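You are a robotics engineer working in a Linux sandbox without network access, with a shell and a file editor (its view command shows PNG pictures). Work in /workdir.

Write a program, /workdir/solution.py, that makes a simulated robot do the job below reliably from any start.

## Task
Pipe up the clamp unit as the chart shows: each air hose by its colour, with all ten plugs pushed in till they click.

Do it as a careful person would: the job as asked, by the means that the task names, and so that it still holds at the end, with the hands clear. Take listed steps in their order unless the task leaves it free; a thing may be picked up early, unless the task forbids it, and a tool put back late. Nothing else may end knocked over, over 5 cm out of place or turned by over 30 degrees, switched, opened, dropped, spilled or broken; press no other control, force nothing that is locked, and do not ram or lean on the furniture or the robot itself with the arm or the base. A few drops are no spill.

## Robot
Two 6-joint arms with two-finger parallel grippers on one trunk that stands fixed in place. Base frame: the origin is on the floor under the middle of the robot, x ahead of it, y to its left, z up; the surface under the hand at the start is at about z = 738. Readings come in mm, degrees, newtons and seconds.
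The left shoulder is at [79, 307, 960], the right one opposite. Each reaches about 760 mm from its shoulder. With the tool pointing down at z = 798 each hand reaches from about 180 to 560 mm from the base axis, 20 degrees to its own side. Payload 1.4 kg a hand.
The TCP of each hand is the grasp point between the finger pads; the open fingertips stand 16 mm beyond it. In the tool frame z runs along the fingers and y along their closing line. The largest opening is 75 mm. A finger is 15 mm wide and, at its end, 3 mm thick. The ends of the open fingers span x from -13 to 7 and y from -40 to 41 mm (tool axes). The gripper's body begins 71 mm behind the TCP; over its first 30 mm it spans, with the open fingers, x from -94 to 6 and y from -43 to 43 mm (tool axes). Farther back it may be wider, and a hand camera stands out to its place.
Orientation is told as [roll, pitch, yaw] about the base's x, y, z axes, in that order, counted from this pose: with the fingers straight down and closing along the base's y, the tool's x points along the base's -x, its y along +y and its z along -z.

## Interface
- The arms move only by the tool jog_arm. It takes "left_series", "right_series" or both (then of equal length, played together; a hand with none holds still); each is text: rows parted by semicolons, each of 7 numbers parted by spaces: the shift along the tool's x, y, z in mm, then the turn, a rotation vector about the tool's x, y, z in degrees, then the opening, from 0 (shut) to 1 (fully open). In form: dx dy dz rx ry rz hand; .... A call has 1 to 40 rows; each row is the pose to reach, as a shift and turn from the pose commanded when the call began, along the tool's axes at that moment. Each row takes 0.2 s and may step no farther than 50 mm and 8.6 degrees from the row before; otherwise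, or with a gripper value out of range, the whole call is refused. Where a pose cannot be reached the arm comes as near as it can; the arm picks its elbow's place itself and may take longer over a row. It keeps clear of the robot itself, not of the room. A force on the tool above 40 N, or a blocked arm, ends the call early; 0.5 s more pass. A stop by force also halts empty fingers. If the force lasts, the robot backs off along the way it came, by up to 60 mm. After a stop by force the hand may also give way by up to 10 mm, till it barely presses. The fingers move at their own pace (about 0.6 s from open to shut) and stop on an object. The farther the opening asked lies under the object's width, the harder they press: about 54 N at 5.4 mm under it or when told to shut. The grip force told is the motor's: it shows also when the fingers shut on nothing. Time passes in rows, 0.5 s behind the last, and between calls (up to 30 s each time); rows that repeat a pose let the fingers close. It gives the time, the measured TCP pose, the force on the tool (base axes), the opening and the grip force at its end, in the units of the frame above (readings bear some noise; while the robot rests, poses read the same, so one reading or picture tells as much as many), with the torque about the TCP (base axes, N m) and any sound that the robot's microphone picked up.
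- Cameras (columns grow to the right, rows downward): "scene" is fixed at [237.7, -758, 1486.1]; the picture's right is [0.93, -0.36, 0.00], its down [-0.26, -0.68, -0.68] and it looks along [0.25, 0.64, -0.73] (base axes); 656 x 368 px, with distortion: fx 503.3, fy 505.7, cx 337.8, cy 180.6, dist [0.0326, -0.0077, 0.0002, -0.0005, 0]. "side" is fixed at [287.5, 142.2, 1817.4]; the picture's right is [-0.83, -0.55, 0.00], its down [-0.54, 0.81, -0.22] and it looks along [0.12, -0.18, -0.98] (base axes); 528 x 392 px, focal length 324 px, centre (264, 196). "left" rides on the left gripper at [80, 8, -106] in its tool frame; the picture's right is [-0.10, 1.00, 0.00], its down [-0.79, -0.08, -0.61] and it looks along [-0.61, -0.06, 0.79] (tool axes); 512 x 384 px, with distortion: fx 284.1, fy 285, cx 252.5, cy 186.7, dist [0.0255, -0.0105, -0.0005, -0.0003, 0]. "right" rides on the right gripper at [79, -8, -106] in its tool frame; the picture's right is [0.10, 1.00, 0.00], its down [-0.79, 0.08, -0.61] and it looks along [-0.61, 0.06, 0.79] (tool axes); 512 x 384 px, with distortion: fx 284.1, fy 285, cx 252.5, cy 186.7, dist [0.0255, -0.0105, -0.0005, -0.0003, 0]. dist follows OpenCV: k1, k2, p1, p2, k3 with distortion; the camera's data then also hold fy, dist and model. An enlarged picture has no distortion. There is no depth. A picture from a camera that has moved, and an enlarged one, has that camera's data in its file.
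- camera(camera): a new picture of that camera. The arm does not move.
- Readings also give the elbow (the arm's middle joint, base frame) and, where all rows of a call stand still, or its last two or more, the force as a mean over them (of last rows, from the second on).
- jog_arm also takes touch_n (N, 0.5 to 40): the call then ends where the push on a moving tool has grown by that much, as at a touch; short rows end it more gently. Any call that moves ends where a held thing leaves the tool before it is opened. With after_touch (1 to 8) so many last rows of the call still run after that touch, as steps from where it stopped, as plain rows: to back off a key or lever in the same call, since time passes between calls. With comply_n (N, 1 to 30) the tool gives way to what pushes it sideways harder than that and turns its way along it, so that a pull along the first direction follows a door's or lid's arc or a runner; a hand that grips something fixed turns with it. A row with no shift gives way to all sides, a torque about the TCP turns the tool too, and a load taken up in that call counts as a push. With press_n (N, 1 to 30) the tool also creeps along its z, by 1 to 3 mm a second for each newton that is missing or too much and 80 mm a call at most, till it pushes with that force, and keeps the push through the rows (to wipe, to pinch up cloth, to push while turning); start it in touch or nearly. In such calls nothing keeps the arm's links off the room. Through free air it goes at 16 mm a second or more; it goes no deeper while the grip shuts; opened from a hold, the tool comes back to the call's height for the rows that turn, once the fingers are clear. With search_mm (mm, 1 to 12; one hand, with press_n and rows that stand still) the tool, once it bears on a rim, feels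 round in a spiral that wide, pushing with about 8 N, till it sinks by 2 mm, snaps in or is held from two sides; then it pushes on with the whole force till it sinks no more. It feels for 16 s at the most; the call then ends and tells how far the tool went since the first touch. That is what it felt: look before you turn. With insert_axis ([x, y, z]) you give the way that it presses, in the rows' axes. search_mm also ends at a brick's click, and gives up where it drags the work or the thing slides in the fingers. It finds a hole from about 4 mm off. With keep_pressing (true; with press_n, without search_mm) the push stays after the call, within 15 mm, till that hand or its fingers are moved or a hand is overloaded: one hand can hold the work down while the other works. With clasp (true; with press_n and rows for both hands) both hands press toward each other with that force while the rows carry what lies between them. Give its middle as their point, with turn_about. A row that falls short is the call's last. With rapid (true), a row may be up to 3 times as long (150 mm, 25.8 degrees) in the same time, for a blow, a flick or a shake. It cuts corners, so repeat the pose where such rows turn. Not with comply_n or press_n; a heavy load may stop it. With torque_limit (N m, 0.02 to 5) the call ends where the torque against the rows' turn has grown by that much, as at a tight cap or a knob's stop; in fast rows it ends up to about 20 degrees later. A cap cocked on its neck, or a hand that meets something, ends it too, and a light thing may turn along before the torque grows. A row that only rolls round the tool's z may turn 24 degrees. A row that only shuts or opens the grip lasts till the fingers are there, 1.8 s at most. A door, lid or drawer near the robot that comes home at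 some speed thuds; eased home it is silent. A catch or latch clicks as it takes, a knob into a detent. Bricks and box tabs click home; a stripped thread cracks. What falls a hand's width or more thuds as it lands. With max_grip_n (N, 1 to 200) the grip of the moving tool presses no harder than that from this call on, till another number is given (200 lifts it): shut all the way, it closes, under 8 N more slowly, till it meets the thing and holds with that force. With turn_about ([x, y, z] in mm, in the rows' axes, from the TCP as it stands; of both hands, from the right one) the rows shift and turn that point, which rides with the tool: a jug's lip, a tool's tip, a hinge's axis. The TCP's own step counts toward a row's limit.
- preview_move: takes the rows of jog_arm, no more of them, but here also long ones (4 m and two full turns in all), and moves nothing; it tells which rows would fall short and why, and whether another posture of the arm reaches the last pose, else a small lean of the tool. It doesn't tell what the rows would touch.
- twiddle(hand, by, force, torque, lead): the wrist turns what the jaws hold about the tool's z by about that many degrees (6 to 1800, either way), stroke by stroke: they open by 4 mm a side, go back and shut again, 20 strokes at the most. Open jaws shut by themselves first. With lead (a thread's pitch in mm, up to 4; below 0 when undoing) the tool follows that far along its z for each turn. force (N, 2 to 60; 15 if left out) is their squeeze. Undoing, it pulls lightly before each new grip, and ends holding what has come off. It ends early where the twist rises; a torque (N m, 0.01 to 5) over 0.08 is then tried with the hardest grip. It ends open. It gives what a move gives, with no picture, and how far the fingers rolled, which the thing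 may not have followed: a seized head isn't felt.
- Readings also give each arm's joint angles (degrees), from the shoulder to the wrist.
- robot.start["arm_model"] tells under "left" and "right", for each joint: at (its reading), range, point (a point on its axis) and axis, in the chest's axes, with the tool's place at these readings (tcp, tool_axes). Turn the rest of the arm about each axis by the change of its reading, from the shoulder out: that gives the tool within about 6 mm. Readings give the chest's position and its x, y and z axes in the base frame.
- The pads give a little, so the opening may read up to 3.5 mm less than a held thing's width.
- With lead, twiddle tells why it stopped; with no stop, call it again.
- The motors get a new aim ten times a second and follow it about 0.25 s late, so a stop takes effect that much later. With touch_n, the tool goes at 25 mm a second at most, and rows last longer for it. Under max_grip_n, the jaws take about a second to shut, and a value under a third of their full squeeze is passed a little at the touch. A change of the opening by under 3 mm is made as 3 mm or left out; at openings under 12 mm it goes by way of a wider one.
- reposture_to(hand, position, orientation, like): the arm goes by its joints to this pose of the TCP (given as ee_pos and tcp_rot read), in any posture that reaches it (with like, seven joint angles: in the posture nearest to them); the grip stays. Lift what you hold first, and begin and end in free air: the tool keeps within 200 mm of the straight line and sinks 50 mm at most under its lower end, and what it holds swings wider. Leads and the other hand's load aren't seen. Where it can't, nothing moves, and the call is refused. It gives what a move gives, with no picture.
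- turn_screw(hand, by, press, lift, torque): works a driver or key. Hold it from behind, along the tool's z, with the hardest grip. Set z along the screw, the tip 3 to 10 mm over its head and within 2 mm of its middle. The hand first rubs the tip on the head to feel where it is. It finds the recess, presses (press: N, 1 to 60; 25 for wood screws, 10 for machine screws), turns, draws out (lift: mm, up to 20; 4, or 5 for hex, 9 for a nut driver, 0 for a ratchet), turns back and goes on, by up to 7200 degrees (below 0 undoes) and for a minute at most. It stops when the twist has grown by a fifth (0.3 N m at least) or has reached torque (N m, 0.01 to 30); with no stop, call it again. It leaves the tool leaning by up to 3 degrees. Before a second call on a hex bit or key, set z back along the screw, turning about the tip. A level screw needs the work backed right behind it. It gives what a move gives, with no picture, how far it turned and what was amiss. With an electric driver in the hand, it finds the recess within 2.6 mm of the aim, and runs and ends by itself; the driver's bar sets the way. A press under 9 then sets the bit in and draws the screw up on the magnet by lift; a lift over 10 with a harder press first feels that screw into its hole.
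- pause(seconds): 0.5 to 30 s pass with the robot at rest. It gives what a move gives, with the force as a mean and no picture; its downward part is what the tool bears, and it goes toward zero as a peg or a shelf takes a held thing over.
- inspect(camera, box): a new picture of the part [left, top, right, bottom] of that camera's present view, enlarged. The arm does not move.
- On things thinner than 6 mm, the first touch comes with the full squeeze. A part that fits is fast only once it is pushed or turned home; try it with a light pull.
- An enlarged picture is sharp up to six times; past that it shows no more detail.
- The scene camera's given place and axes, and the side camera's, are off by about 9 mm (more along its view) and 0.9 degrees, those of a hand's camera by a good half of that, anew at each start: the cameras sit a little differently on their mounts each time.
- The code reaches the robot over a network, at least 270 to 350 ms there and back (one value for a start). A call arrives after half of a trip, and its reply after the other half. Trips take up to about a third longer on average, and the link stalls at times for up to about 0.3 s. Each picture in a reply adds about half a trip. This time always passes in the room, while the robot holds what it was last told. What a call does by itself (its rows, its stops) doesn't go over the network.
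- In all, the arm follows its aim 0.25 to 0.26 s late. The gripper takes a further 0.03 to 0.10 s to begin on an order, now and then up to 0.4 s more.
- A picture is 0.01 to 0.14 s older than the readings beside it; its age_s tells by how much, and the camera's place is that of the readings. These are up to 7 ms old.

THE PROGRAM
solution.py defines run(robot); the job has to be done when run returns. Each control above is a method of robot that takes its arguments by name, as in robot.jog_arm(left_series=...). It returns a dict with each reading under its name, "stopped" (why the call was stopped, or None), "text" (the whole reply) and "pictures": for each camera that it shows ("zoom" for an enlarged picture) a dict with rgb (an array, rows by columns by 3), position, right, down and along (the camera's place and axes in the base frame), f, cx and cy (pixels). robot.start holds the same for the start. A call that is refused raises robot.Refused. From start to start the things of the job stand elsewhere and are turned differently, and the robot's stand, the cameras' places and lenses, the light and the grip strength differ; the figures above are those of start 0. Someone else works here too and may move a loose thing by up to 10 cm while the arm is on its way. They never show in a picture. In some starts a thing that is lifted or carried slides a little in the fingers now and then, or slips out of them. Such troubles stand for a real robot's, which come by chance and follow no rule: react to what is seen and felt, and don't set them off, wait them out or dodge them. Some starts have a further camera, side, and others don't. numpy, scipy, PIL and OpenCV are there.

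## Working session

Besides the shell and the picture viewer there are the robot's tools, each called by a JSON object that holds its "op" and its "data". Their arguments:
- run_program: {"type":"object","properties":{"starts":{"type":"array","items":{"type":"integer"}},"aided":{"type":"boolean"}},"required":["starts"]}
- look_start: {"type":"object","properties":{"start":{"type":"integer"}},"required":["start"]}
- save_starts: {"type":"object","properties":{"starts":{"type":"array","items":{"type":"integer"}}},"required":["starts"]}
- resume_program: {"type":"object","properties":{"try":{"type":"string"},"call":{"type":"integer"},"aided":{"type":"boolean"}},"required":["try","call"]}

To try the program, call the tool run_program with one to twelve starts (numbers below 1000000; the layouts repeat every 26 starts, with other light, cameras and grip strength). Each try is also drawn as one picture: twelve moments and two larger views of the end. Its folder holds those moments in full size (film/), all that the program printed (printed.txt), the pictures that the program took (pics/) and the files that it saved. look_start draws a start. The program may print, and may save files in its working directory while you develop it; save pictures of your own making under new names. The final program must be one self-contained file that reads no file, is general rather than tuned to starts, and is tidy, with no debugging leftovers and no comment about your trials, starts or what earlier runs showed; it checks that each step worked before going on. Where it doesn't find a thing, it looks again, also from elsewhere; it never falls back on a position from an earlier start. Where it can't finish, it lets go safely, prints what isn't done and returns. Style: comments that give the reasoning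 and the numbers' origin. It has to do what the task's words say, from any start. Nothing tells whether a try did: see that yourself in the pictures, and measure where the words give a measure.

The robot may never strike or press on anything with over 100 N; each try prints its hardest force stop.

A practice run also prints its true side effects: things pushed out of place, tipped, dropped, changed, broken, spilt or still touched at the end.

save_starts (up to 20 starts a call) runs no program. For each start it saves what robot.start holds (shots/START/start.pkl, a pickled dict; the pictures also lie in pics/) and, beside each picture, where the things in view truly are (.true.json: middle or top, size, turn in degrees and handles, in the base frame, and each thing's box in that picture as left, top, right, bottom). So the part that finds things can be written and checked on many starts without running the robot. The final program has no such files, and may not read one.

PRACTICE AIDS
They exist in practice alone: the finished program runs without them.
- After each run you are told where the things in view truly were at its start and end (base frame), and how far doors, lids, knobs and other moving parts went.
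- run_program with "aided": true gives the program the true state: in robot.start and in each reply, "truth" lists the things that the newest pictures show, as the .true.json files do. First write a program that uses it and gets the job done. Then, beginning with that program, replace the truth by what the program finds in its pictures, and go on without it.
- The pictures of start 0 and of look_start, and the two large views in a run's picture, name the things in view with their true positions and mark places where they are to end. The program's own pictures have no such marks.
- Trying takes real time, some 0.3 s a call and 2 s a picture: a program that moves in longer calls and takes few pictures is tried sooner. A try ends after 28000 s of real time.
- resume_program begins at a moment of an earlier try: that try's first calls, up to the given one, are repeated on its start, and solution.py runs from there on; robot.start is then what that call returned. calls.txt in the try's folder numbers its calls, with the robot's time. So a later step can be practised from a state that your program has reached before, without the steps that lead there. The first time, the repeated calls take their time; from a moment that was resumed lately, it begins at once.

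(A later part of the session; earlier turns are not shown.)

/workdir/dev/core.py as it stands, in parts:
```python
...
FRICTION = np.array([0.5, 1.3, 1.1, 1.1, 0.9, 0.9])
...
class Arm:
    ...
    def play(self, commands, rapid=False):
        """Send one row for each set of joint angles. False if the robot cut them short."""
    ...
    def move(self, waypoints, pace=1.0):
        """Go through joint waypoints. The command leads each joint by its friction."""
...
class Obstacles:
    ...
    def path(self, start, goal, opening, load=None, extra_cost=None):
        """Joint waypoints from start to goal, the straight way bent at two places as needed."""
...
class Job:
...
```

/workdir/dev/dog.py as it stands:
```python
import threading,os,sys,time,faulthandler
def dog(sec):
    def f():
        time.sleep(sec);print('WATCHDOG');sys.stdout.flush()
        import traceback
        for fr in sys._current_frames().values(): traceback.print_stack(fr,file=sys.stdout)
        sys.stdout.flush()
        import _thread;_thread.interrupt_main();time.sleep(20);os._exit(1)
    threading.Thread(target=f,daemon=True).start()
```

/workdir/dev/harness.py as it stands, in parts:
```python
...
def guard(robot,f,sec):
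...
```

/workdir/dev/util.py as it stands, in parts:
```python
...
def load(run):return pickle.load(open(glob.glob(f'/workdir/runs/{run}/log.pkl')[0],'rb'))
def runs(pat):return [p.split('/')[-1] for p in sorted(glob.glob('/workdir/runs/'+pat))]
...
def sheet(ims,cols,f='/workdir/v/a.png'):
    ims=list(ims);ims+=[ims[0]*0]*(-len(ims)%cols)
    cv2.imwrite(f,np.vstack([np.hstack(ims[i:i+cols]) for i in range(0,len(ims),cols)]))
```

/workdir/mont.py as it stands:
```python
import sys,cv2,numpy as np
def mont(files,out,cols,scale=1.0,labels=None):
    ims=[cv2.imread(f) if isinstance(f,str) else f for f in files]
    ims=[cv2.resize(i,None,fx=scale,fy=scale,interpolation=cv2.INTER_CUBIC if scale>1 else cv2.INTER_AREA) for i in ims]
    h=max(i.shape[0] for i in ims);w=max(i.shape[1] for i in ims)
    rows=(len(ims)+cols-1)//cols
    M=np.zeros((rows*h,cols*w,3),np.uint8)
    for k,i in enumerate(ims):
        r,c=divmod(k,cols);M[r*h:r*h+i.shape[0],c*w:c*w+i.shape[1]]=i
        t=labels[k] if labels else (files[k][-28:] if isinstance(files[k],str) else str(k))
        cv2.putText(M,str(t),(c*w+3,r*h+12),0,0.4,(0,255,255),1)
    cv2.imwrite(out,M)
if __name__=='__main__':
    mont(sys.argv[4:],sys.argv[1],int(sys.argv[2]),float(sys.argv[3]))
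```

{"op": "run_program", "data": {"starts": [0,12,3]}}

```text
start 0: the program ran to its end; ended at 630 s after 350 calls; force stops 0; side effects: none; picture: runs/019_start0/film.png
truly, at the start (base frame, mm): black air hose middle [561.0, -183.0, 742.0]; black hose plug middle [564.0, -17.0, 746.0], turned -11.0 degrees; black hose plug middle [557.0, -349.0, 746.0], turned -14.0 degrees; blue air hose middle [587.0, -89.0, 742.0]; blue hose plug middle [581.0, 77.0, 746.0], turned -7.0 degrees; blue hose plug middle [592.0, -255.0, 746.0], turned -8.0 degrees; red air hose middle [614.0, -315.0, 742.0]; red hose plug middle [622.0, -149.0, 746.0], turned -13.0 degrees; red hose plug middle [604.0, -481.0, 746.0], turned -14.0 degrees; yellow air hose middle [654.0, -103.0, 742.0]; yellow hose plug middle [649.0, 63.0, 746.0], turned -4.0 degrees; yellow hose plug middle [658.0, -269.0, 746.0], turned -7.0 degrees; green air hose middle [697.0, -121.0, 742.0]; green hose plug middle [689.0, 45.0, 746.0], turned -7.0 degrees; green hose plug middle [705.0, -287.0, 746.0], turned -11.0 degrees; bronze element middle [523.0, 357.0, 759.0], turned -93.0 degrees
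truly, at the end (base frame, mm): black air hose middle [547.0, -145.0, 763.0]; black hose plug middle [595.0, -8.0, 746.0], turned -81.0 degrees; black hose plug middle [414.0, -182.0, 773.0], turned 98.0 degrees; blue air hose middle [600.0, -86.0, 742.0]; blue hose plug middle [583.0, 77.0, 746.0], turned 14.0 degrees; blue hose plug middle [592.0, -252.0, 746.0], turned -5.0 degrees; red air hose middle [559.0, -26.0, 762.0]; red hose plug middle [678.0, 87.0, 747.0], turned -175.0 degrees; red hose plug middle [420.0, -110.0, 784.0], turned -18.0 degrees; yellow air hose middle [662.0, -102.0, 742.0]; yellow hose plug middle [685.0, 62.0, 746.0], turned -7.0 degrees; yellow hose plug middle [658.0, -268.0, 746.0], turned 2.0 degrees; green air hose middle [700.0, -121.0, 742.0]; green hose plug middle [702.0, 45.0, 746.0], turned -3.0 degrees; green hose plug middle [705.0, -287.0, 746.0], turned 3.0 degrees; hose chart middle [843.0, -159.0, 871.0], turned -93.0 degrees
black hose to P, right arm
the black plug did not find port P
black hose to P, right arm
the black plug cannot be taken as it lies
black hose to P, right arm
the black plug cannot be taken as it lies
red hose to 2, right arm
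the red plug cannot be taken as it lies
red hose to 2, right arm
the red plug did not find port 2
blue hose to 1, right arm
the blue plug cannot be taken as it lies
y", line 1463, in work
    self.step()
    ~~~~~~~~~^^
  File "/workdir/dev/core.py", line 1445, in step
    grasp = self.choose()
  File "/workdir/dev/harness.py", line 35, in <lambda>
    setattr(obj,name,lambda *a,**k:g(f,*a,**k))
                                   ~^^^^^^^^^^
  File "/workdir/dev/harness.py", line 79, in _
    snap(job,'choose');STATE.setdefault('jobs',[]).append(freeze(job));g=f(job,*a);log(' choose cost %.0f slant %d'%(g.cost,g.slant),g.q.round());return g
                                                                         ~^^^^^^^^
  File "/workdir/dev/core.py", line 1293, in choose
    raise Trouble("no plug can be reached")
core.Trouble: no plug can be reached

seated 0 sim 626 cpu 77 real 734 pics 230

start 12: the program ran to its end; ended at 104 s after 66 calls; force stops 0; side effects: none; picture: runs/019_start12/film.png
truly, at the start (base frame, mm): black air hose middle [625.0, 26.0, 754.0]; black hose plug middle [620.0, 192.0, 757.0], turned -8.0 degrees; black hose plug middle [630.0, -140.0, 757.0], turned -12.0 degrees; blue air hose middle [665.0, 160.0, 754.0]; blue hose plug middle [676.0, 325.0, 757.0], turned -13.0 degrees; blue hose plug middle [654.0, -6.0, 757.0], turned -14.0 degrees; red air hose middle [694.0, -9.0, 754.0]; red hose plug middle [684.0, 156.0, 757.0], turned 2.0 degrees; red hose plug middle [714.0, -174.0, 757.0], turned 14.0 degrees; yellow air hose middle [718.0, 206.0, 754.0]; yellow hose plug middle [716.0, 372.0, 757.0], turned 0.0 degrees; yellow hose plug middle [723.0, 40.0, 757.0], turned 8.0 degrees; green air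 hose middle [731.0, 92.0, 754.0]; green hose plug middle [732.0, 258.0, 757.0], turned -2.0 degrees; green hose plug middle [747.0, -73.0, 757.0], turned 16.0 degrees; bronze element middle [538.0, 610.0, 771.0], turned -89.0 degrees
truly, at the end (base frame, mm): black air hose middle [625.0, 26.0, 754.0]; black hose plug middle [620.0, 192.0, 757.0], turned -8.0 degrees; black hose plug middle [630.0, -140.0, 757.0], turned -12.0 degrees; blue air hose middle [665.0, 160.0, 754.0]; blue hose plug middle [676.0, 325.0, 757.0], turned -13.0 degrees; blue hose plug middle [654.0, -6.0, 757.0], turned -14.0 degrees; red air hose middle [694.0, -9.0, 754.0]; red hose plug middle [684.0, 156.0, 757.0], turned 2.0 degrees; red hose plug middle [714.0, -174.0, 757.0], turned 14.0 degrees; yellow air hose middle [718.0, 206.0, 754.0]; yellow hose plug middle [716.0, 372.0, 757.0], turned 0.0 degrees; yellow hose plug middle [723.0, 40.0, 757.0], turned 8.0 degrees; green air hose middle [731.0, 92.0, 754.0]; green hose plug middle [732.0, 258.0, 757.0], turned -2.0 degrees; green hose plug middle [747.0, -73.0, 757.0], turned 16.0 degrees
y", line 1463, in work
    self.step()
    ~~~~~~~~~^^
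  File "/workdir/dev/core.py", line 1445, in step
    grasp = self.choose()
  File "/workdir/dev/harness.py", line 35, in <lambda>
    setattr(obj,name,lambda *a,**k:g(f,*a,**k))
                                   ~^^^^^^^^^^
  File "/workdir/dev/harness.py", line 79, in _
    snap(job,'choose');STATE.setdefault('jobs',[]).append(freeze(job));g=f(job,*a);log(' choose cost %.0f slant %d'%(g.cost,g.slant),g.q.round());return g
                                                                         ~^^^^^^^^
  File "/workdir/dev/core.py", line 1293, in choose
    raise Trouble("no plug can be reached")
core.Trouble: no plug can be reached

seated 0 sim 89 cpu 12 real 86 pics 42

start 3: the program crashed; ended at 983 s after 689 calls; force stops 1, the hardest at 40 N; side effects: none; picture: runs/019_start3/film.png
truly, at the start (base frame, mm): black air hose middle [470.0, -170.0, 747.0]; black hose plug middle [492.0, -6.0, 750.0], turned -17.0 degrees; black hose plug middle [446.0, -335.0, 750.0], turned -21.0 degrees; blue air hose middle [537.0, -33.0, 747.0]; blue hose plug middle [573.0, 129.0, 750.0], turned -21.0 degrees; blue hose plug middle [500.0, -195.0, 750.0], turned -23.0 degrees; red air hose middle [551.0, -201.0, 747.0]; red hose plug middle [580.0, -38.0, 750.0], turned -20.0 degrees; red hose plug middle [522.0, -365.0, 750.0], turned -21.0 degrees; yellow air hose middle [611.0, -17.0, 747.0]; yellow hose plug middle [634.0, 148.0, 750.0], turned -14.0 degrees; yellow hose plug middle [588.0, -181.0, 750.0], turned -17.0 degrees; green air hose middle [611.0, -201.0, 747.0]; green hose plug middle [636.0, -37.0, 750.0], turned -18.0 degrees; green hose plug middle [587.0, -365.0, 750.0], turned -22.0 degrees; bronze element middle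 [486.0, 407.0, 763.0], turned -98.0 degrees
truly, at the end (base frame, mm): black air hose middle [424.0, -75.0, 820.0]; black hose plug middle [509.0, 31.0, 753.0], turned -140.0 degrees; black hose plug middle [329.0, -92.0, 792.0], turned 142.0 degrees; blue air hose middle [544.0, -34.0, 747.0]; blue hose plug middle [573.0, 129.0, 750.0], turned -7.0 degrees; blue hose plug middle [500.0, -195.0, 750.0], turned -18.0 degrees; red air hose middle [437.0, 0.0, 774.0]; red hose plug middle [598.0, 29.0, 752.0], turned -87.0 degrees; red hose plug middle [275.0, -17.0, 761.0], turned 109.0 degrees; yellow air hose middle [630.0, -17.0, 747.0]; yellow hose plug middle [634.0, 147.0, 750.0], turned 5.0 degrees; yellow hose plug middle [590.0, -177.0, 750.0], turned -20.0 degrees; green air hose middle [615.0, -202.0, 747.0]; green hose plug middle [649.0, -39.0, 750.0], turned -19.0 degrees; green hose plug middle [587.0, -366.0, 750.0], turned -8.0 degrees; hose chart middle [756.0, -137.0, 875.0], turned -101.0 degrees
e black plug moved away under the hand
black hose to P, left arm
the black plug moved away under the hand
black hose to P, left arm
the black plug moved away under the hand
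black hose to P, left arm
the black plug moved away under the hand
black hose to P, left arm
the black plug cannot be set in as it is held
WATCHDOG
    self._bootstrap_inner()
    self.run()
    self._target(*self._args, **self._kwargs)
  File "/workdir/dev/dog.py", line 6, in f
    for fr in sys._current_frames().values(): traceback.print_stack(fr,file=sys.stdout)
  File "<frozen runpy>", line 203, in _run_module_as_main
  File "<frozen runpy>", line 88, in _run_code
  File "solution.py", line 3, in run
    def run(robot):harness.guard(robot,lambda r,k:core.run(r),1200)
  File "/workdir/dev/harness.py", line 90, in guard
    try:f(Wrap(robot),keep)
  File "solution.py", line 3, in <lambda>
    def run(robot):harness.guard(robot,lambda r,k:core.run(r),1200)
  File "/workdir/dev/core.py", line 1467, in run
    Job(robot).work()
  File "/workdir/dev/core.py", line 1463, in work
    self.step()
  File "/workdir/dev/core.py", line 1454, in step
    self.let_go(arm)
  File "/workdir/dev/core.py", line 1436, in let_go
    arm.grip(OPENING)
  File "/workdir/dev/core.py", line 798, in grip
    return self.play([self.command] * 2)
  File "/workdir/dev/harness.py", line 35, in <lambda>
    setattr(obj,name,lambda *a,**k:g(f,*a,**k))
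  File "/workdir/dev/harness.py", line 64, in _
    o=f(arm,c,*a,**k);CALLS.append(dict(n=STATE['n'],side=arm.side,cmd=np.array(c),q=arm.q.copy(),F=arm.force,tag=caller()))
  File "/workdir/dev/core.py", line 748, in play
    reply = self.robot.jog_arm(**{self.side + "_series": series}, rapid=rapid)
  File "/workdir/dev/harness.py", line 18, in g
    try:o=f(**k)
    nap()
```

```bash
cd /workdir; wc -l src/*; cut -c1-190 runs/019_start0/trace.txt | sed -n '22,75p'
```

```text
   91 src/a_head.py
   69 src/b_kin.py
  183 src/c_view.py
  272 src/d_plug.py
  189 src/e_arm.py
  214 src/f_world.py
   71 src/g_plan.py
  378 src/h_job.py
 1467 total
 47    96    move go<park<prepare 1 l [-12. -27. 112.  65.  90.   1.] [-158.  490.  304.] err [-2.7 -2.1  3.9]
 65    96  survey black ['p[ 157.7 -183.4    9.1] tilt 90 az -88 s0.84', 'p[148.  137.3   9.5] tilt 90 az 91 s0.74']
 65    96  survey red ['p[ 211.4 -313.     9.3] tilt 90 az -90 s0.79', 'p[212.9   9.    8.5] tilt 90 az 90 s0.74']
 65    96  survey blue ['p[187.7 -88.    9. ] tilt 90 az -85 s0.82', 'p[161.  232.5   8.8] tilt 90 az 95 s0.78']
 65    96  survey yellow ['p[254.8 -98.5   8.4] tilt 90 az -85 s0.86', 'p[229.1 222.    8.4] tilt 90 az 95 s0.84']
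 65    96  survey green ['p[ 302.4 -113.6    7.8] tilt 90 az -84 s0.83', 'p[270.6 205.9   8.7] tilt 90 az 96 s0.79']
 66    96  choose cost 15 slant 58 [ 10.  74.  50.  61. 122. -78.]
 66    96 ## black hose to P, right arm
 67   119    move go<take<step 1 r [ 11.  69.  50.  68. 121. -76.] [ 147. -167.   60.] err [-5.5  2.1  1.7]
 68   119    look #41 p[ 160.7 -180.9    7.5] tilt 90 az -88 s0.89 in tool [-12.9  -9.2  41.7]
 69   124    settle err [4.5 2.1 6.7] [-0.0, -0.58, -0.74, 0.13, -0.47, 0.24]
 70   124    look #42 p[ 160.  -184.5    7.4] tilt 90 az -88 s0.90 in tool [1.7 6.3 8.2]
 71   128    settle err [1.  2.6 0.4] [0.24, 0.15, -0.49, 0.23, -0.14, 0.02]
 72   128    look #43 p[ 159.8 -184.6    7.7] tilt 90 az -88 s0.84 in tool [2.3 1.2 1.3]
 73   133    settle err [-0.2  0.1 -0.2] [0.05, -0.19, 0.49, -0.35, 0.12, -0.28]
 74   133    look #44 p[ 159.8 -184.6    7.5] tilt 90 az -88 s0.83 in tool [ 0.  -0.3  0.1]
 76   135    hold #45 [-0.1 -0.7  0.3] slant 57.9 y 0.4 s0.68 w16.8
 77   138    move take<step<work 1 r [  9.  70.  50.  65. 123. -79.] [ 154. -182.   53.] err [ -4.3  -1.1 -10.7]
 78   138    hold #46 [-0.1 -0.7  0.3] slant 57.9 y 0.5 s0.67 w16.8
 79   147    move go<carry<step 1 r [ 33.  40.  70.  75. 132.  62.] [ 29.  13. 179.] err [-3.4 -1.7 -8. ]
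 80   150    move go<carry<step 1 r [ 41.  27. 118.  24. 145.  71.] [-14.   5.  92.] err [-4.6 -2.6 -6.8]
 82   150    hold #48 [ 0.  -0.6  0.2] slant 58.1 y 0.7 s0.64 w16.8
 83   156    settle err [-2.9 -3.7 -5.8] [-0.31, 0.46, 0.52, -0.13, -0.65, -0.19]
 84   156    hold #49 [-0.1 -0.6  0.3] slant 58.1 y 0.6 s0.63 w16.8
 84   156    port [ 2.3 -0.4 -0.5] f0.54 TIP [-2.7 -4.7  0.6] lean [0.8 0.8] F [-0.2 -1.3 -1.1]
 85   161    settle err [-1.  -1.5 -1.8] [-0.03, 0.27, 0.09, 0.1, 0.09, -0.08]
 86   161    hold #50 [-0.1 -0.6  0.4] slant 58.0 y 0.6 s0.62 w16.8
 86   161    port [ 2.1 -0.6 -0.5] f0.64 TIP [ 0.4 -2.   4.1] lean [-0.1  0.6] F [-0.3  1.2 -1.6]
 87   166    settle err [ 0.7 -0.2  1.4] [0.07, -0.0, -0.14, 0.16, 0.49, 0.22]
 88   166    hold #51 [-0.  -0.5  0.2] slant 58.1 y 0.6 s0.61 w16.8
 88   166    port [ 1.6 -0.2 -0.6] f0.65 TIP [ 1.2 -0.1  7.6] lean [-0.3 -0.1] F [-0.5 -0.4 -1.6]
 89   171    settle err [3.4 1.8 9.9] [0.03, -1.26, -0.42, 0.74, 0.65, 0.23]
 90   171    hold #52 [-0.1 -0.6  0.3] slant 58.0 y 0.5 s0.61 w16.8
 90   171    port [ 2.2 -1.1 -0.7] f0.59 TIP [1.7 4.8 0.2] lean [-0.9 -1. ] F [-0.5 -1.4  2.1]
 91   176    settle err [ 1.2 -0.1  1.6] [-0.02, 0.04, -0.38, 0.41, 0.38, 0.07]
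 92   176    hold #53 [-0.1 -0.5  0.3] slant 58.0 y 0.6 s0.63 w16.8
 92   176    port [ 1.8 -0.1 -0.6] f0.62 TIP [ 1.7 -0.5  7.5] lean [-0.4  0.1] F [0.  1.4 0. ]
 93   181    settle err [-0.4 -1.5 -0.4] [-0.1, -0.14, 0.46, -0.52, 0.05, -0.35]
 94   181    hold #54 [-0.1 -0.6  0.3] slant 58.1 y 0.6 s0.64 w16.8
 94   181    port [ 1.9 -0.4 -0.7] f0.67 TIP [ 0.4 -1.4  5.7] lean [0.  0.1] F [-0.7  0.7 -1. ]
 95   186    settle err [-0.5  0.9 -1.4] [0.06, 0.25, -0.25, 0.28, -0.3, 0.02]
 96   186    hold #55 [-0.2 -0.6  0.4] slant 58.0 y 0.6 s0.63 w16.8
 96   186    port [ 1.4  0.  -0.6] f0.65 TIP [-0.5 -0.1  4.4] lean [0.3 0.2] F [-0.5  1.1 -0.7]
 97   192    settle err [-0.1  0.   9. ] [0.2, -1.36, -0.22, 1.59, 0.57, -0.07]
 98   192    hold #56 [-0.1 -0.6  0.4] slant 58.0 y 0.5 s0.61 w16.8
 98   192    port [ 2.3 -0.5 -1. ] f0.57 TIP [-0.8  0.4 -0.6] lean [-0.5  0.1] F [-1.4 -2.8  4.8]
 99   197    settle err [-0.9 -0.9  0.1] [0.03, -0.17, 0.33, -0.1, 0.12, 0.15]
100   197    hold #57 [-0.1 -0.6  0.3] slant 58.2 y 0.6 s0.63 w16.8
100   197    port [ 2.2 -0.5 -0.8] f0.64 TIP [-1.7 -1.3  5.9] lean [0. 0.] F [ 0.1 -1.6 -1.2]
101   202    settle err [0.6 1.7 1.9] [0.06, -0.17, -0.44, 0.67, -0.17, 0.46]
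102   202    hold #58 [-0.1 -0.6  0.3] slant 58.1 y 0.6 s0.62 w16.8
102   202    port [ 1.7 -0.4 -0.6] f0.68 TIP [-1.6  1.8  7.7] lean [ 0.1 -0.3] F [ 0.4  0.1 -0.4]
103   207    settle err [-0.4  0.6 -2.7] [0.08, 0.44, 0.03, -0.36, -0.11, 0.06]
104   207    hold #59 [-0.1 -0.6  0.4] slant 58.1 y 0.6 s0.63 w16.8
```

```bash
cd /workdir; grep -n "def dither" -A16 dev/rig.py; for r in 0 3; do echo $r; grep -E "port \[|##|push|snap" runs/019_start$r/trace.txt | python3 -c "
import sys,re
for l in sys.stdin:
    m=re.search(r'TIP \[(.*?)\]',l)
    if not m or float(m[1].split()[2])<1.5:print(re.sub(' +',' ',l)[:170].rstrip())
" | head -60; done
```

```text
0
 66 96 ## black hose to P, right arm
 84 156 port [ 2.3 -0.4 -0.5] f0.54 TIP [-2.7 -4.7 0.6] lean [0.8 0.8] F [-0.2 -1.3 -1.1]
 90 171 port [ 2.2 -1.1 -0.7] f0.59 TIP [1.7 4.8 0.2] lean [-0.9 -1. ] F [-0.5 -1.4 2.1]
 98 192 port [ 2.3 -0.5 -1. ] f0.57 TIP [-0.8 0.4 -0.6] lean [-0.5 0.1] F [-1.4 -2.8 4.8]
106 212 port [ 2.1 -0.5 -0.6] f0.53 TIP [-1.7 0.2 -2.4] lean [-0.1 0.2] F [-1. -0.6 3. ]
110 222 port [ 2.5 -0.8 -0.7] f0.61 TIP [3. 4.4 0.1] lean [-0.9 -0.8] F [-1. -0.8 3. ]
116 238 port [ 2.1 -0.7 -0.7] f0.59 TIP [-2.2 4.5 0.1] lean [-0.6 -0.8] F [-0.5 -2.2 2.9]
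122 253 port [ 2. -0.8 -0.8] f0.61 TIP [3.6 3.9 0.2] lean [-0.5 -1.1] F [-0.4 -2.1 3.5]
122 253 ## the black plug did not find port P
173 321 ## black hose to P, right arm
175 330 ## the black plug cannot be taken as it lies
226 399 ## black hose to P, right arm
228 407 ## the black plug cannot be taken as it lies
261 412 ## red hose to 2, right arm
263 445 ## the red plug cannot be taken as it lies
269 449 ## red hose to 2, right arm
295 513 port [0. 0. 0.] f0.35 TIP [ 5. 2.2 -1. ] lean [-0.9 -0.4] F [-1.9 -2.6 4.9]
299 524 port [0. 0. 0.] f0.36 TIP [ 2.2 0.3 -1.3] lean [-0.2 -0.3] F [-0.3 -1.8 4.5]
307 544 port [-0.4 -0.4 -1.6] f0.44 TIP [2.1 3.9 0.8] lean [-1. -0.4] F [-1.4 -1.2 2.5]
317 570 port [-0.2 -0.5 -1.6] f0.46 TIP [3. 0.9 0.6] lean [-0.4 0.4] F [-3.1 -0.4 4.2]
323 585 port [0. 0. 0.] f0.35 TIP [-0.3 3.5 -0.6] lean [-0.2 -1.1] F [-2. 0.7 3. ]
331 606 port [0. 0. 0.] f0.35 TIP [ 6.3 2.8 -0.7] lean [-0.2 -0.8] F [-1.7 0.1 1.6]
331 606 ## the red plug did not find port 2
340 610 ## blue hose to 1, right arm
342 622 ## the blue plug cannot be taken as it lies
350 626 ## y", line 1463, in work
 snap(job,'choose');STATE.setdefault('jobs',[]).append(freeze(job));g=f(job,*a);log(' choose cost %.0f slant %d'%(g.cost,g.slant),g.q.round());return g
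350 626 ## seated 0 sim 626 cpu 77 real 734 pics 230
3
 82 92 ## black hose to P, right arm
104 173 port [2.4 1.4 0. ] f0.67 TIP [-1.3 -0. -1.7] lean [-0.4 0. ] F [-0.7 -1.6 3.8]
114 198 port [ 2.3 1.6 -0.2] f0.67 TIP [-0.3 0.7 -0.1] lean [ 0. -0.] F [-1.5 -0.8 4.1]
120 213 port [ 2.1 1.2 -0.1] f0.66 TIP [-1.9 -0. -2.8] lean [-0.2 -0. ] F [-0.6 -1.9 3.9]
121 216 push lead [ 0. 1.1 0.2 -1.2 -4.5 -0.1] q [ 58.6 36. 111.4 47.6 144.8 104.3] F [ 0.6 -2. 4.2] p [-10.1 6.6 58.7]
122 218 push lead [-0.1 2.8 0.4 -2.1 -9. -0.2] q [ 58.8 35.9 112.2 46.3 144.6 104.7] F [ 0.3 -3.6 11.4] p [-11.4 7.2 56.1]
123 219 ## !call 123 jog_arm {'right hand out of reach, approached as far as the arm can': "row 1 (row 1: the arm would meet the robot's body; short by 10.0 mm and 2.0 de
124 220 push lead [ 0.1 0.3 -0.2 0.3 -0.7 0.6] q [ 58.7 35.6 112.4 46.1 145.2 104.2] F [-1.6 -0.8 2.8] p [-9.7 6.7 58.2]
125 222 ## !call 125 jog_arm {'right hand out of reach, approached as far as the arm can': "row 3 (row 3: the arm would meet the robot's body; short by 23.0 mm and 5.0 de
126 223 push lead [-0. 0.2 -0. -0. -0.6 0.2] q [ 58.6 35.7 112.4 45.9 145.2 104.4] F [-0.6 0.4 2.2] p [-9.4 6.4 57.5]
127 224 ## !call 127 jog_arm {'right hand out of reach, approached as far as the arm can': "row 3 (row 3: the arm would meet the robot's body; short by 14.0 mm and 3.0 de
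128 225 push lead [ 0.1 0.3 -0.3 0.3 -0.7 0.5] q [ 58.6 35.6 112.6 45.7 145.2 104.2] F [-0.3 0.2 2.5] p [-9.6 6.3 57.5]
129 227 ## !call 129 jog_arm {'right hand out of reach, approached as far as the arm can': "row 3 (row 3: the arm would meet the robot's body; short by 20.0 mm and 5.0 de
130 228 push lead [-0. 0.3 -0.2 0.3 -0.7 0.5] q [ 58.6 35.6 112.6 45.6 145.2 104.2] F [-1.3 0.6 2.5] p [-9.3 6.3 57.4]
131 229 ## !call 131 jog_arm {'right hand out of reach, approached as far as the arm can': "row 3 (row 3: the arm would meet the robot's body; short by 14.0 mm and 3.0 de
132 230 push lead [ 0. 0.3 -0.2 0.2 -0.7 0.4] q [ 58.6 35.6 112.6 45.7 145.2 104.2] F [-0.2 -0.7 2.2] p [-9.4 6.3 57.4]
133 232 ## !call 133 jog_arm {'right hand out of reach, approached as far as the arm can': "row 3 (row 3: the arm would meet the robot's body; short by 25.0 mm and 6.0 de
134 233 push lead [ 0. 0.3 -0.2 0.2 -0.7 0.5] q [ 58.7 35.6 112.6 45.6 145.2 104.2] F [0.8 0.3 3.3] p [-9.8 6.6 57.4]
135 234 ## !call 135 jog_arm {'right hand out of reach, approached as far as the arm can': "row 3 (row 3: the arm would meet the robot's body; short by 18.0 mm and 4.0 de
136 236 push lead [ 0. 0.3 -0.2 0.3 -0.7 0.5] q [ 58.6 35.6 112.6 45.7 145.2 104.2] F [0.6 0.4 2.8] p [-9.5 6.3 57.5]
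137 236 port [1.5 0.7 0.2] f0.58 TIP [-2.2 0.5 -8.9] lean [ 0.1 -1.6] F [0.2 0.7 2.8]
138 238 ## !call 138 jog_arm {'right hand out of reach, approached as far as the arm can': "row 3 (row 3: the arm would meet the robot's body; short by 12.0 mm and 3.0 de
139 239 push lead [-0. 0.3 -0.3 0.4 -0.7 0.5] q [ 58.6 35.6 112.7 45.6 145.2 104.2] F [-0.7 0.5 3.2] p [-9.3 6.1 57.2]
140 240 push lead [ 0. 1.4 0.9 -2.1 -5.3 -0.1] q [ 58.6 35.8 112.5 45.7 144.8 104.4] F [-0.9 1. 8.6] p [-10.2 6.7 56. ]
141 241 push lead [ 0.1 0.3 0. -0.5 -1.6 0.3] q [ 58.6 35.6 112.6 45.6 145.2 104.2] F [-0.5 0. 2.9] p [-9.2 6.4 57.3]
141 241 ## the black plug did not click in port P
143 244 ## !call 143 jog_arm {'right hand out of reach, approached as far as the arm can': "row 4 (row 4: the arm would meet the robot's body; short by 9.0 mm and 0.0 deg
171 245 ## black hose to P, right arm
173 276 ## the black plug cannot be taken as it lies
203 280 ## red hose to 2, right arm
227 361 port [0.8 1.7 0.3] f0.54 TIP [ 1.7 0.4 -0.4] lean [-0.2 -0.1] F [-2.5 0.1 3.2]
231 371 port [0.7 1.6 0.3] f0.56 TIP [ 2. 0.7 -0.1] lean [-0.2 -0.2] F [-0.9 0.5 2.6]
235 382 port [1.3 1.3 0.2] f0.55 TIP [-2. 2.6 0. ] lean [-0.1 -0.5] F [ 0.4 -2. 2.9]
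241 397 port [2.3 1.4 0.1] f0.62 TIP [2. 1.7 0.2] lean [-0.1 -0.6] F [-0.6 -0.3 3. ]
247 412 port [1.8 1.1 0.1] f0.61 TIP [-3.4 2.1 0.2] lean [-0.1 -0.4] F [ 1.1 -2.2 2.9]
257 437 port [ 2.2 1.5 -0.1] f0.56 TIP [3.8 0.6 0.2] lean [ 0.1 -0.1] F [-0.8 -1.3 2.1]
257 437 ## the red plug did not find port 2
270 442 ## green hose to 4, right arm
281 476 ## !call 281 jog_arm {'stopped': 'stopped in row 1 (right hand): the force on the tool passed its limit at 40 N (the readings are from after the stop); the comman
282 477 ## the fingers do not hold the green plug: they are 0.0 mm apart
291 481 ## black hose to P, left arm
301 510 ## the black plug moved away under the hand
331 513 ## black hose to P, left arm
336 546 ## the black plug moved away under the hand
361 549 ## black hose to P, left arm
366 578 ## the black plug moved away under the hand
406 620 ## black hose to P, left arm
411 636 ## the black plug moved away under the hand
461 694 ## black hose to P, left arm
466 709 ## the black plug moved away under the hand
516 766 ## black hose to P, left arm
521 782 ## the black plug moved away under the hand
553 785 ## black hose to P, left arm
558 818 ## the black plug moved away under the hand
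609 876 ## black hose to P, left arm
614 891 ## the black plug moved away under the hand
665 949 ## black hose to P, left arm
673 968 ## the black plug cannot be set in as it is held
```

```bash
cd /workdir; cp solution.py dev/sol_full.py; cat > solution.py <<'E'
import sys;sys.path.insert(0,'/workdir/dev')
from harness import *
def main(robot,keep):
    job=Job(robot);a=job.arms[1];D=keep['D']=[]
    for q0 in ([25,22,112,8,110,20.],[41,25,90,50,140,65.]):
        q0=np.array(q0);a.move([q0]);a.play([q0])
        def do(tag,rows,**k):a.play(rows,**k);D.append((tag,q0,np.array(rows)-q0,a.q-q0,a.force))
        for u in np.r_[np.arange(0,2.5,.1),np.arange(2.5,-2.5,-.1),np.arange(-2.5,1.5,.2)]:do('slow',[q0+u*FRICTION])
        rng=np.random.default_rng(1)
        for n in (1,3,8):
            for i in range(25):
                t=a.q+rng.uniform(-2.5,2.5,6)*FRICTION-.3*(a.q-q0)
                do('ramp%d'%n,list(np.linspace(a.command,t,n+1)[1:]));do('rest%d'%n,[t]) if i<6 else 0
def run(robot):guard(robot,main,700)
E
```

```text
(no output)
```

{"op": "run_program", "data": {"starts": [4,17], "aided": true}}

```text
start 4: the program ran to its end; ended at 135 s after 128 calls; force stops 0; side effects: none; picture: runs/020_start4/film.png
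truly, at the start (base frame, mm): black air hose middle [618.0, -62.0, 752.0]; black hose plug middle [633.0, 103.0, 755.0], turned -15.0 degrees; black hose plug middle [602.0, -227.0, 755.0], turned -18.0 degrees; blue air hose middle [655.0, 45.0, 752.0]; blue hose plug middle [660.0, 211.0, 755.0], turned -10.0 degrees; blue hose plug middle [650.0, -121.0, 755.0], turned -12.0 degrees; red air hose middle [673.0, -39.0, 752.0]; red hose plug middle [679.0, 127.0, 755.0], turned -12.0 degrees; red hose plug middle [667.0, -205.0, 755.0], turned -13.0 degrees; yellow air hose middle [725.0, 21.0, 752.0]; yellow hose plug middle [751.0, 185.0, 755.0], turned -15.0 degrees; yellow hose plug middle [698.0, -143.0, 755.0], turned -18.0 degrees; green air hose middle [760.0, -50.0, 752.0]; green hose plug middle [765.0, 116.0, 755.0], turned -11.0 degrees; green hose plug middle [755.0, -216.0, 755.0], turned -15.0 degrees; bronze element middle [566.0, 486.0, 768.0], turned -92.0 degrees
truly, at the end (base frame, mm): black air hose middle [618.0, -62.0, 752.0]; black hose plug middle [633.0, 103.0, 755.0], turned -15.0 degrees; black hose plug middle [602.0, -227.0, 755.0], turned -18.0 degrees; blue air hose middle [655.0, 45.0, 752.0]; blue hose plug middle [660.0, 211.0, 755.0], turned -10.0 degrees; blue hose plug middle [650.0, -121.0, 755.0], turned -12.0 degrees; red air hose middle [673.0, -39.0, 752.0]; red hose plug middle [679.0, 127.0, 755.0], turned -12.0 degrees; red hose plug middle [667.0, -205.0, 755.0], turned -13.0 degrees; yellow air hose middle [725.0, 21.0, 752.0]; yellow hose plug middle [751.0, 185.0, 755.0], turned -15.0 degrees; yellow hose plug middle [698.0, -143.0, 755.0], turned -18.0 degrees; green air hose middle [760.0, -50.0, 752.0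]; green hose plug middle [765.0, 116.0, 755.0], turned -11.0 degrees; green hose plug middle [755.0, -216.0, 755.0], turned -15.0 degrees; bronze element middle [566.0, 486.0, 768.0], turned -92.0 degrees
  !REFUSED jog_arm row 1 steps farther than a row can; nothing moved
,**k:g(f,*a,**k))
                                   ~^^^^^^^^^^
  File "/workdir/dev/harness.py", line 64, in _
    o=f(arm,c,*a,**k);CALLS.append(dict(n=STATE['n'],side=arm.side,cmd=np.array(c),q=arm.q.copy(),F=arm.force,tag=caller()))
  File "/workdir/dev/core.py", line 748, in play
    reply = self.robot.jog_arm(**{self.side + "_series": series}, rapid=rapid)
  File "/workdir/dev/harness.py", line 18, in g
    try:o=f(**k)
          ~^^^^^
           ~~~~~~~~~~~~^^
Refused: row 1 steps farther than a row can; nothing moved

seated 0 sim 134 cpu 0 real 86 pics 0

start 17: the program ran to its end; ended at 138 s after 128 calls; force stops 0; side effects: none; picture: runs/020_start17/film.png
truly, at the start (base frame, mm): black air hose middle [638.0, -160.0, 749.0]; black hose plug middle [664.0, 4.0, 752.0], turned -18.0 degrees; black hose plug middle [610.0, -324.0, 752.0], turned -23.0 degrees; blue air hose middle [676.0, -74.0, 749.0]; blue hose plug middle [704.0, 90.0, 752.0], turned 39.0 degrees; blue hose plug middle [648.0, -237.0, 752.0], turned 6.0 degrees; red air hose middle [689.0, -129.0, 750.0]; red hose plug middle [684.0, 37.0, 752.0], turned -86.0 degrees; red hose plug middle [680.0, -294.0, 752.0], turned 6.0 degrees; yellow air hose middle [731.0, 5.0, 749.0]; yellow hose plug middle [732.0, 171.0, 752.0], turned -4.0 degrees; yellow hose plug middle [729.0, -161.0, 752.0], turned -6.0 degrees; green air hose middle [783.0, -144.0, 749.0]; green hose plug middle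 [815.0, 19.0, 752.0], turned -20.0 degrees; green hose plug middle [752.0, -307.0, 752.0], turned -24.0 degrees
truly, at the end (base frame, mm): black air hose middle [638.0, -160.0, 749.0]; black hose plug middle [664.0, 4.0, 752.0], turned -18.0 degrees; black hose plug middle [610.0, -324.0, 752.0], turned -23.0 degrees; blue air hose middle [676.0, -74.0, 749.0]; blue hose plug middle [704.0, 90.0, 752.0], turned 39.0 degrees; blue hose plug middle [648.0, -237.0, 752.0], turned 6.0 degrees; red air hose middle [689.0, -129.0, 750.0]; red hose plug middle [684.0, 37.0, 752.0], turned -86.0 degrees; red hose plug middle [680.0, -294.0, 752.0], turned 6.0 degrees; yellow air hose middle [731.0, 5.0, 749.0]; yellow hose plug middle [732.0, 171.0, 752.0], turned -4.0 degrees; yellow hose plug middle [729.0, -161.0, 752.0], turned -6.0 degrees; green air hose middle [783.0, -144.0, 749.0]; green hose plug middle [815.0, 19.0, 752.0], turned -20.0 degrees; green hose plug middle [752.0, -307.0, 752.0], turned -24.0 degrees; hose chart middle [927.0, -150.0, 877.0], turned -100.0 degrees
  !REFUSED jog_arm row 1 steps farther than a row can; nothing moved
,**k:g(f,*a,**k))
                                   ~^^^^^^^^^^
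  File "/workdir/dev/harness.py", line 64, in _
    o=f(arm,c,*a,**k);CALLS.append(dict(n=STATE['n'],side=arm.side,cmd=np.array(c),q=arm.q.copy(),F=arm.force,tag=caller()))
  File "/workdir/dev/core.py", line 748, in play
    reply = self.robot.jog_arm(**{self.side + "_series": series}, rapid=rapid)
  File "/workdir/dev/harness.py", line 18, in g
    try:o=f(**k)
          ~^^^^^
           ~~~~~~~~~~~~^^
Refused: row 1 steps farther than a row can; nothing moved

seated 0 sim 137 cpu 0 real 88 pics 0
```

```bash
cd /workdir/dev; cat >> util.py <<'E'
def plot(series,xr,yr,size=(300,220),title=''):
    im=np.full((size[1],size[0],3),255,np.uint8)
    T=lambda x,y:np.round(np.c_[(np.asarray(x)-xr[0])/(xr[1]-xr[0])*size[0],(yr[1]-np.asarray(y))/(yr[1]-yr[0])*size[1]]).astype(np.int32)
    for r,ax in((xr,0),(yr,1)):
        st=10**np.floor(np.log10((r[1]-r[0])/2))
        for g in np.arange(np.ceil(r[0]/st),r[1]/st)*st:cv2.polylines(im,[T(*([[g,g],yr] if ax==0 else [xr,[g,g]]))],False,(120,)*3 if abs(g)<1e-9 else (220,)*3)
    for x,y,c,l in series:
        if l:cv2.polylines(im,[T(x,y)],False,c,1,cv2.LINE_AA)
        else:[cv2.circle(im,tuple(u.tolist()),2,c,-1) for u in T(x,y)]
    cv2.rectangle(im,(0,0),size,(0,0,0));cv2.putText(im,title,(3,12),0,.4,(0,0,0));return im
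E
python3 - <<'E'
from util import *
ims=[]
for r in runs('020*'):
    D=load(r)[1]['D']
    for j in range(6):
        S=[]
        for k,c in((25,(255,0,0)),(41,(0,0,255))):
            d=[x for x in D if x[0]=='slow' and x[1][0]==k];S.append(([x[2][-1][j] for x in d],[x[2][-1][j]-x[3][j] for x in d],c,1))
        ims.append(plot(S,(-3.5,3.5),(-2,2),(220,220),'j%d lead vs cmd'%(j+1)))
    for j in range(6):
        S=[]
        for n,c in((1,(255,0,0)),(3,(0,160,0)),(8,(0,0,255))):
            I=[i for i,x in enumerate(D) if x[0]=='ramp%d'%n];S.append(([D[i][2][-1][j]-D[i-1][3][j] for i in I],[D[i][3][j]-D[i-1][3][j] for i in I],c,0))
        ims.append(plot(S,(-3.5,3.5),(-2.5,2.5),(220,220),'j%d moved vs lead'%(j+1)))
    print(np.round(np.max([abs(D[i][3]-D[i-1][3]) for i,x in enumerate(D) if x[0].startswith('rest')],0),2).tolist())
sheet(ims,6)
E
```

```text
[0.06, 0.47, 0.3, 0.82, 0.36, 0.28]
[0.08, 0.31, 0.22, 0.24, 0.37, 0.27]
```

View /workdir/v/a.png

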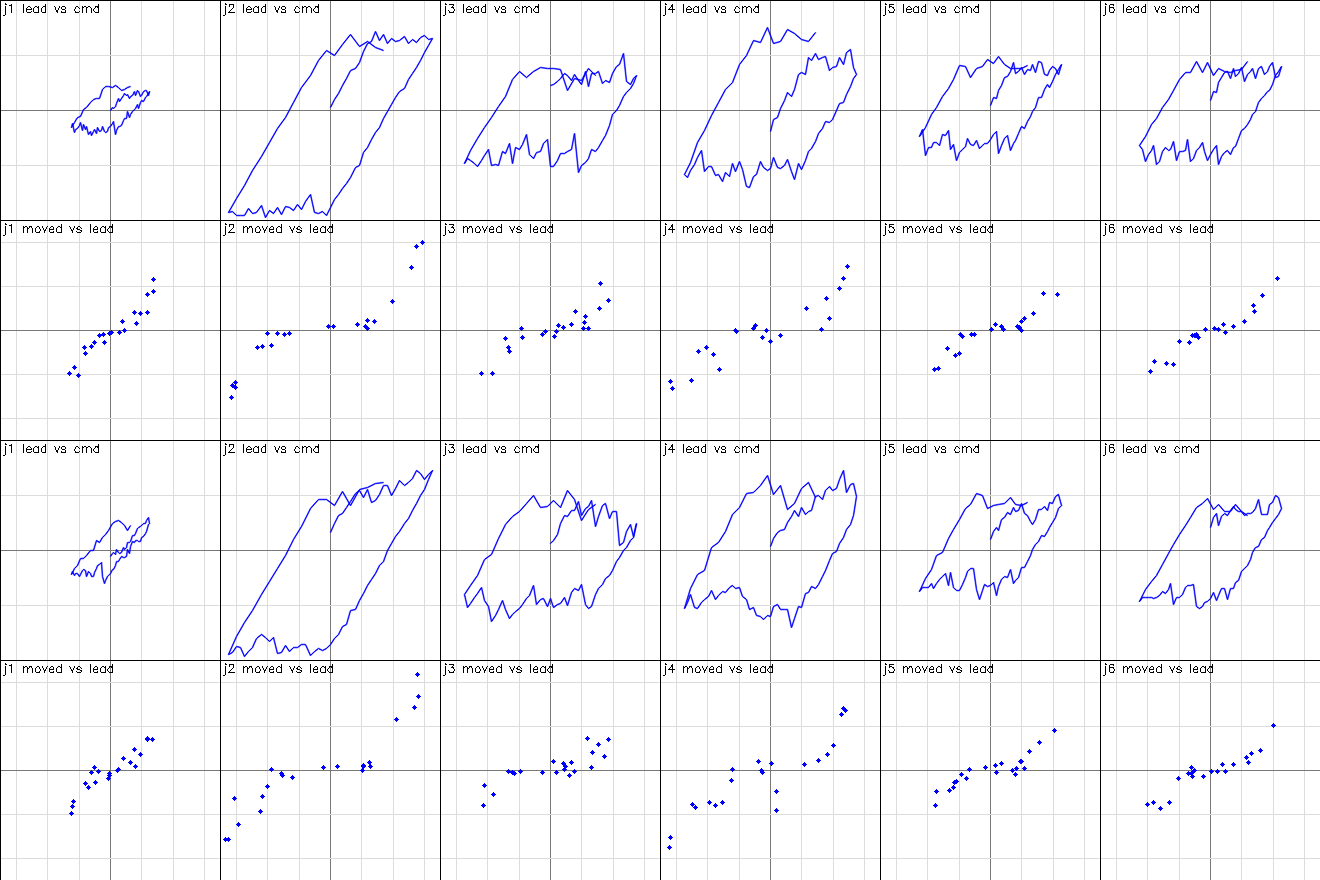

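```bash
cd /workdir/dev; python3 - <<'E'
from util import *
np.set_printoptions(precision=2,floatmode='fixed',sign=' ')
r=runs('020*')[0]
D=load(r)[1]['D']
for i in list(range(8,26))+list(range(58,70))+list(range(95,107)):
    x=D[i];print(x[0],x[2][-1],x[3]-D[i-1][3],x[2][-1]-x[3])
E
sed -n '10,12p' ../runs/020_start17/calls.txt | cut -c1-400
```

```text
slow [ 0.40  1.04  0.88  0.88  0.72  0.72] [ 0.00 -0.07  0.21 -0.17 -0.06 -0.08] [ 0.27  1.07  0.55  0.66  0.86  0.76]
slow [ 0.45  1.17  0.99  0.99  0.81  0.81] [ 0.02 -0.01  0.18  0.07  0.29  0.24] [ 0.30  1.22  0.48  0.69  0.67  0.61]
slow [ 0.50  1.30  1.10  1.10  0.90  0.90] [ 0.08  0.10 -0.12  0.16  0.05  0.03] [ 0.27  1.25  0.71  0.65  0.71  0.67]
slow [ 0.55  1.43  1.21  1.21  0.99  0.99] [ 0.02 -0.06  0.38 -0.20  0.01 -0.03] [ 0.30  1.44  0.45  0.96  0.78  0.79]
slow [ 0.60  1.56  1.32  1.32  1.08  1.08] [ 0.14  0.30 -0.12  0.16  0.23  0.36] [ 0.21  1.27  0.68  0.91  0.65  0.52]
slow [ 0.65  1.69  1.43  1.43  1.17  1.17] [ 0.00  0.01  0.12 -0.02  0.00 -0.04] [ 0.26  1.39  0.67  1.04  0.74  0.66]
slow [ 0.70  1.82  1.54  1.54  1.26  1.26] [ 0.03  0.31  0.07  0.22  0.10  0.04] [ 0.28  1.21  0.71  0.93  0.73  0.71]
slow [ 0.75  1.95  1.65  1.65  1.35  1.35] [-0.02  0.02  0.34  0.08 -0.02  0.03] [ 0.35  1.32  0.48  0.97  0.85  0.77]
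slow [ 0.80  2.08  1.76  1.76  1.44  1.44] [ 0.13  0.18  0.06  0.10  0.25  0.28] [ 0.28  1.26  0.54  0.97  0.69  0.58]
slow [ 0.85  2.21  1.87  1.87  1.53  1.53] [-0.03  0.12  0.14  0.35 -0.12 -0.09] [ 0.36  1.28  0.51  0.73  0.90  0.76]
slow [ 0.90  2.34  1.98  1.98  1.62  1.62] [ 0.05  0.05 -0.06  0.06  0.12  0.06] [ 0.35  1.35  0.68  0.78  0.86  0.79]
slow [ 0.95  2.47  2.09  2.09  1.71  1.71] [ 0.15  0.27 -0.01  0.10  0.29  0.23] [ 0.25  1.21  0.80  0.79  0.66  0.65]
slow [ 1.00  2.60  2.20  2.20  1.80  1.80] [ 0.02  0.04  0.07 -0.06  0.11  0.04] [ 0.28  1.30  0.84  0.97  0.64  0.71]
slow [ 1.05  2.73  2.31  2.31  1.89  1.89] [-0.02  0.19 -0.08  0.23  0.01 -0.00] [ 0.35  1.24  1.03  0.84  0.72  0.80]
slow [ 1.10  2.86  2.42  2.42  1.98  1.98] [ 0.04  0.04  0.62 -0.09  0.01  0.02] [ 0.36  1.33  0.52  1.05  0.80  0.87]
slow [ 1.15  2.99  2.53  2.53  2.07  2.07] [ 0.05  0.10  0.16  0.05  0.12  0.37] [ 0.36  1.37  0.47  1.11  0.77  0.59]
slow [ 1.20  3.12  2.64  2.64  2.16  2.16] [ 0.14  0.20  0.00  0.44  0.20  0.06] [ 0.27  1.30  0.58  0.78  0.66  0.63]
slow [ 1.25  3.25  2.75  2.75  2.25  2.25] [-0.03  0.12  0.05  0.23 -0.08 -0.08] [ 0.35  1.31  0.64  0.65  0.83  0.80]
slow [-0.40 -1.04 -0.88 -0.88 -0.72 -0.72] [-0.13 -0.22  0.07 -0.41 -0.22 -0.49] [-0.30 -1.71 -0.61 -1.07 -0.50 -0.53]
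slow [-0.45 -1.17 -0.99 -0.99 -0.81 -0.81] [ 0.06 -0.02 -0.02 -0.26  0.07  0.11] [-0.41 -1.82 -0.70 -0.93 -0.66 -0.73]
slow [-0.50 -1.30 -1.10 -1.10 -0.90 -0.90] [-0.12 -0.19 -0.13  0.08 -0.04 -0.08] [-0.35 -1.76 -0.68 -1.12 -0.72 -0.74]
slow [-0.55 -1.43 -1.21 -1.21 -0.99 -0.99] [-0.02 -0.14  0.17 -0.27 -0.04 -0.08] [-0.38 -1.75 -0.96 -0.96 -0.77 -0.75]
slow [-0.60 -1.56 -1.32 -1.32 -1.08 -1.08] [ 0.02  0.02 -0.47  0.14  0.05  0.07] [-0.45 -1.90 -0.60 -1.20 -0.91 -0.91]
slow [-0.65 -1.69 -1.43 -1.43 -1.17 -1.17] [-0.13 -0.26  0.06 -0.19 -0.39 -0.43] [-0.37 -1.77 -0.78 -1.12 -0.61 -0.57]
slow [-0.70 -1.82 -1.54 -1.54 -1.26 -1.26] [ 0.02 -0.03 -0.13  0.06  0.01  0.06] [-0.44 -1.86 -0.75 -1.30 -0.72 -0.72]
slow [-0.75 -1.95 -1.65 -1.65 -1.35 -1.35] [-0.20 -0.17  0.14 -0.25 -0.44 -0.08] [-0.30 -1.83 -1.01 -1.16 -0.37 -0.72]
slow [-0.80 -2.08 -1.76 -1.76 -1.44 -1.44] [-0.01 -0.01 -0.13 -0.09 -0.00 -0.14] [-0.34 -1.95 -0.99 -1.17 -0.46 -0.67]
slow [-0.85 -2.21 -1.87 -1.87 -1.53 -1.53] [-0.13 -0.35 -0.09 -0.26 -0.10 -0.01] [-0.26 -1.73 -1.00 -1.02 -0.44 -0.74]
slow [-0.90 -2.34 -1.98 -1.98 -1.62 -1.62] [ 0.05  0.00 -0.41 -0.11  0.11  0.10] [-0.36 -1.86 -0.71 -1.03 -0.65 -0.94]
slow [-0.95 -2.47 -2.09 -2.09 -1.71 -1.71] [-0.19 -0.12 -0.01 -0.03 -0.15 -0.04] [-0.22 -1.87 -0.81 -1.10 -0.59 -0.98]
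ramp1 [ 0.18  3.34 -1.40  2.48 -0.59 -0.14] [-0.07  1.91 -0.98  1.45 -0.10 -0.10] [ 0.03  0.84 -1.22  1.01 -0.86 -0.33]
rest1 [ 0.18  3.34 -1.40  2.48 -0.59 -0.14] [ 0.02 -0.07 -0.30  0.24 -0.05 -0.02] [ 0.02  0.91 -0.92  0.77 -0.81 -0.31]
ramp1 [ 0.93  1.11 -0.07 -1.41  1.29  0.29] [ 0.41 -0.08  0.07 -1.31  0.27  0.05] [ 0.36 -1.24  0.35 -1.80  0.81  0.08]
rest1 [ 0.93  1.11 -0.07 -1.41  1.29  0.29] [ 0.06  0.02 -0.07 -0.82  0.02  0.03] [ 0.31 -1.26  0.43 -0.98  0.79  0.05]
ramp1 [ 0.01  3.53 -1.43 -0.56 -1.30 -0.27] [-0.36  0.04  0.05  0.01 -0.89 -0.12] [-0.25  1.12 -0.98 -0.13 -0.90 -0.39]
rest1 [ 0.01  3.53 -1.43 -0.56 -1.30 -0.27] [-0.01  0.13 -0.11  0.07 -0.36  0.01] [-0.24  0.99 -0.87 -0.20 -0.55 -0.40]
ramp1 [-0.56  0.24  0.99 -1.46 -0.59  2.26] [-0.40 -0.38  0.50  0.01  0.14  1.19] [-0.42 -1.93  1.05 -1.11  0.02  0.94]
rest1 [-0.56  0.24  0.99 -1.46 -0.59  2.26] [ 0.02 -0.21  0.15 -0.13  0.04  0.26] [-0.44 -1.72  0.90 -0.97 -0.02  0.68]
ramp1 [ 1.07  2.83  0.29 -1.56 -1.92  3.22] [ 0.81  0.14 -0.03 -0.03 -0.40  0.79] [ 0.38  0.73  0.23 -1.05 -0.96  0.85]
rest1 [ 1.07  2.83  0.29 -1.56 -1.92  3.22] [ 0.05 -0.05 -0.05  0.13 -0.20  0.28] [ 0.32  0.78  0.28 -1.18 -0.76  0.57]
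ramp1 [ 0.56 -1.06  0.69  1.26 -0.31  3.73] [-0.26 -1.25  0.13  0.01  0.09  0.21] [ 0.08 -1.87  0.54  1.62  0.77  0.87]
rest1 [ 0.56 -1.06  0.69  1.26 -0.31  3.73] [-0.02 -0.47  0.01 -0.05 -0.10 -0.03] [ 0.10 -1.40  0.53  1.67  0.87  0.90]
10 11.8 s jog_arm
11 12.8 s jog_arm
12 14.1 s jog_arm
```

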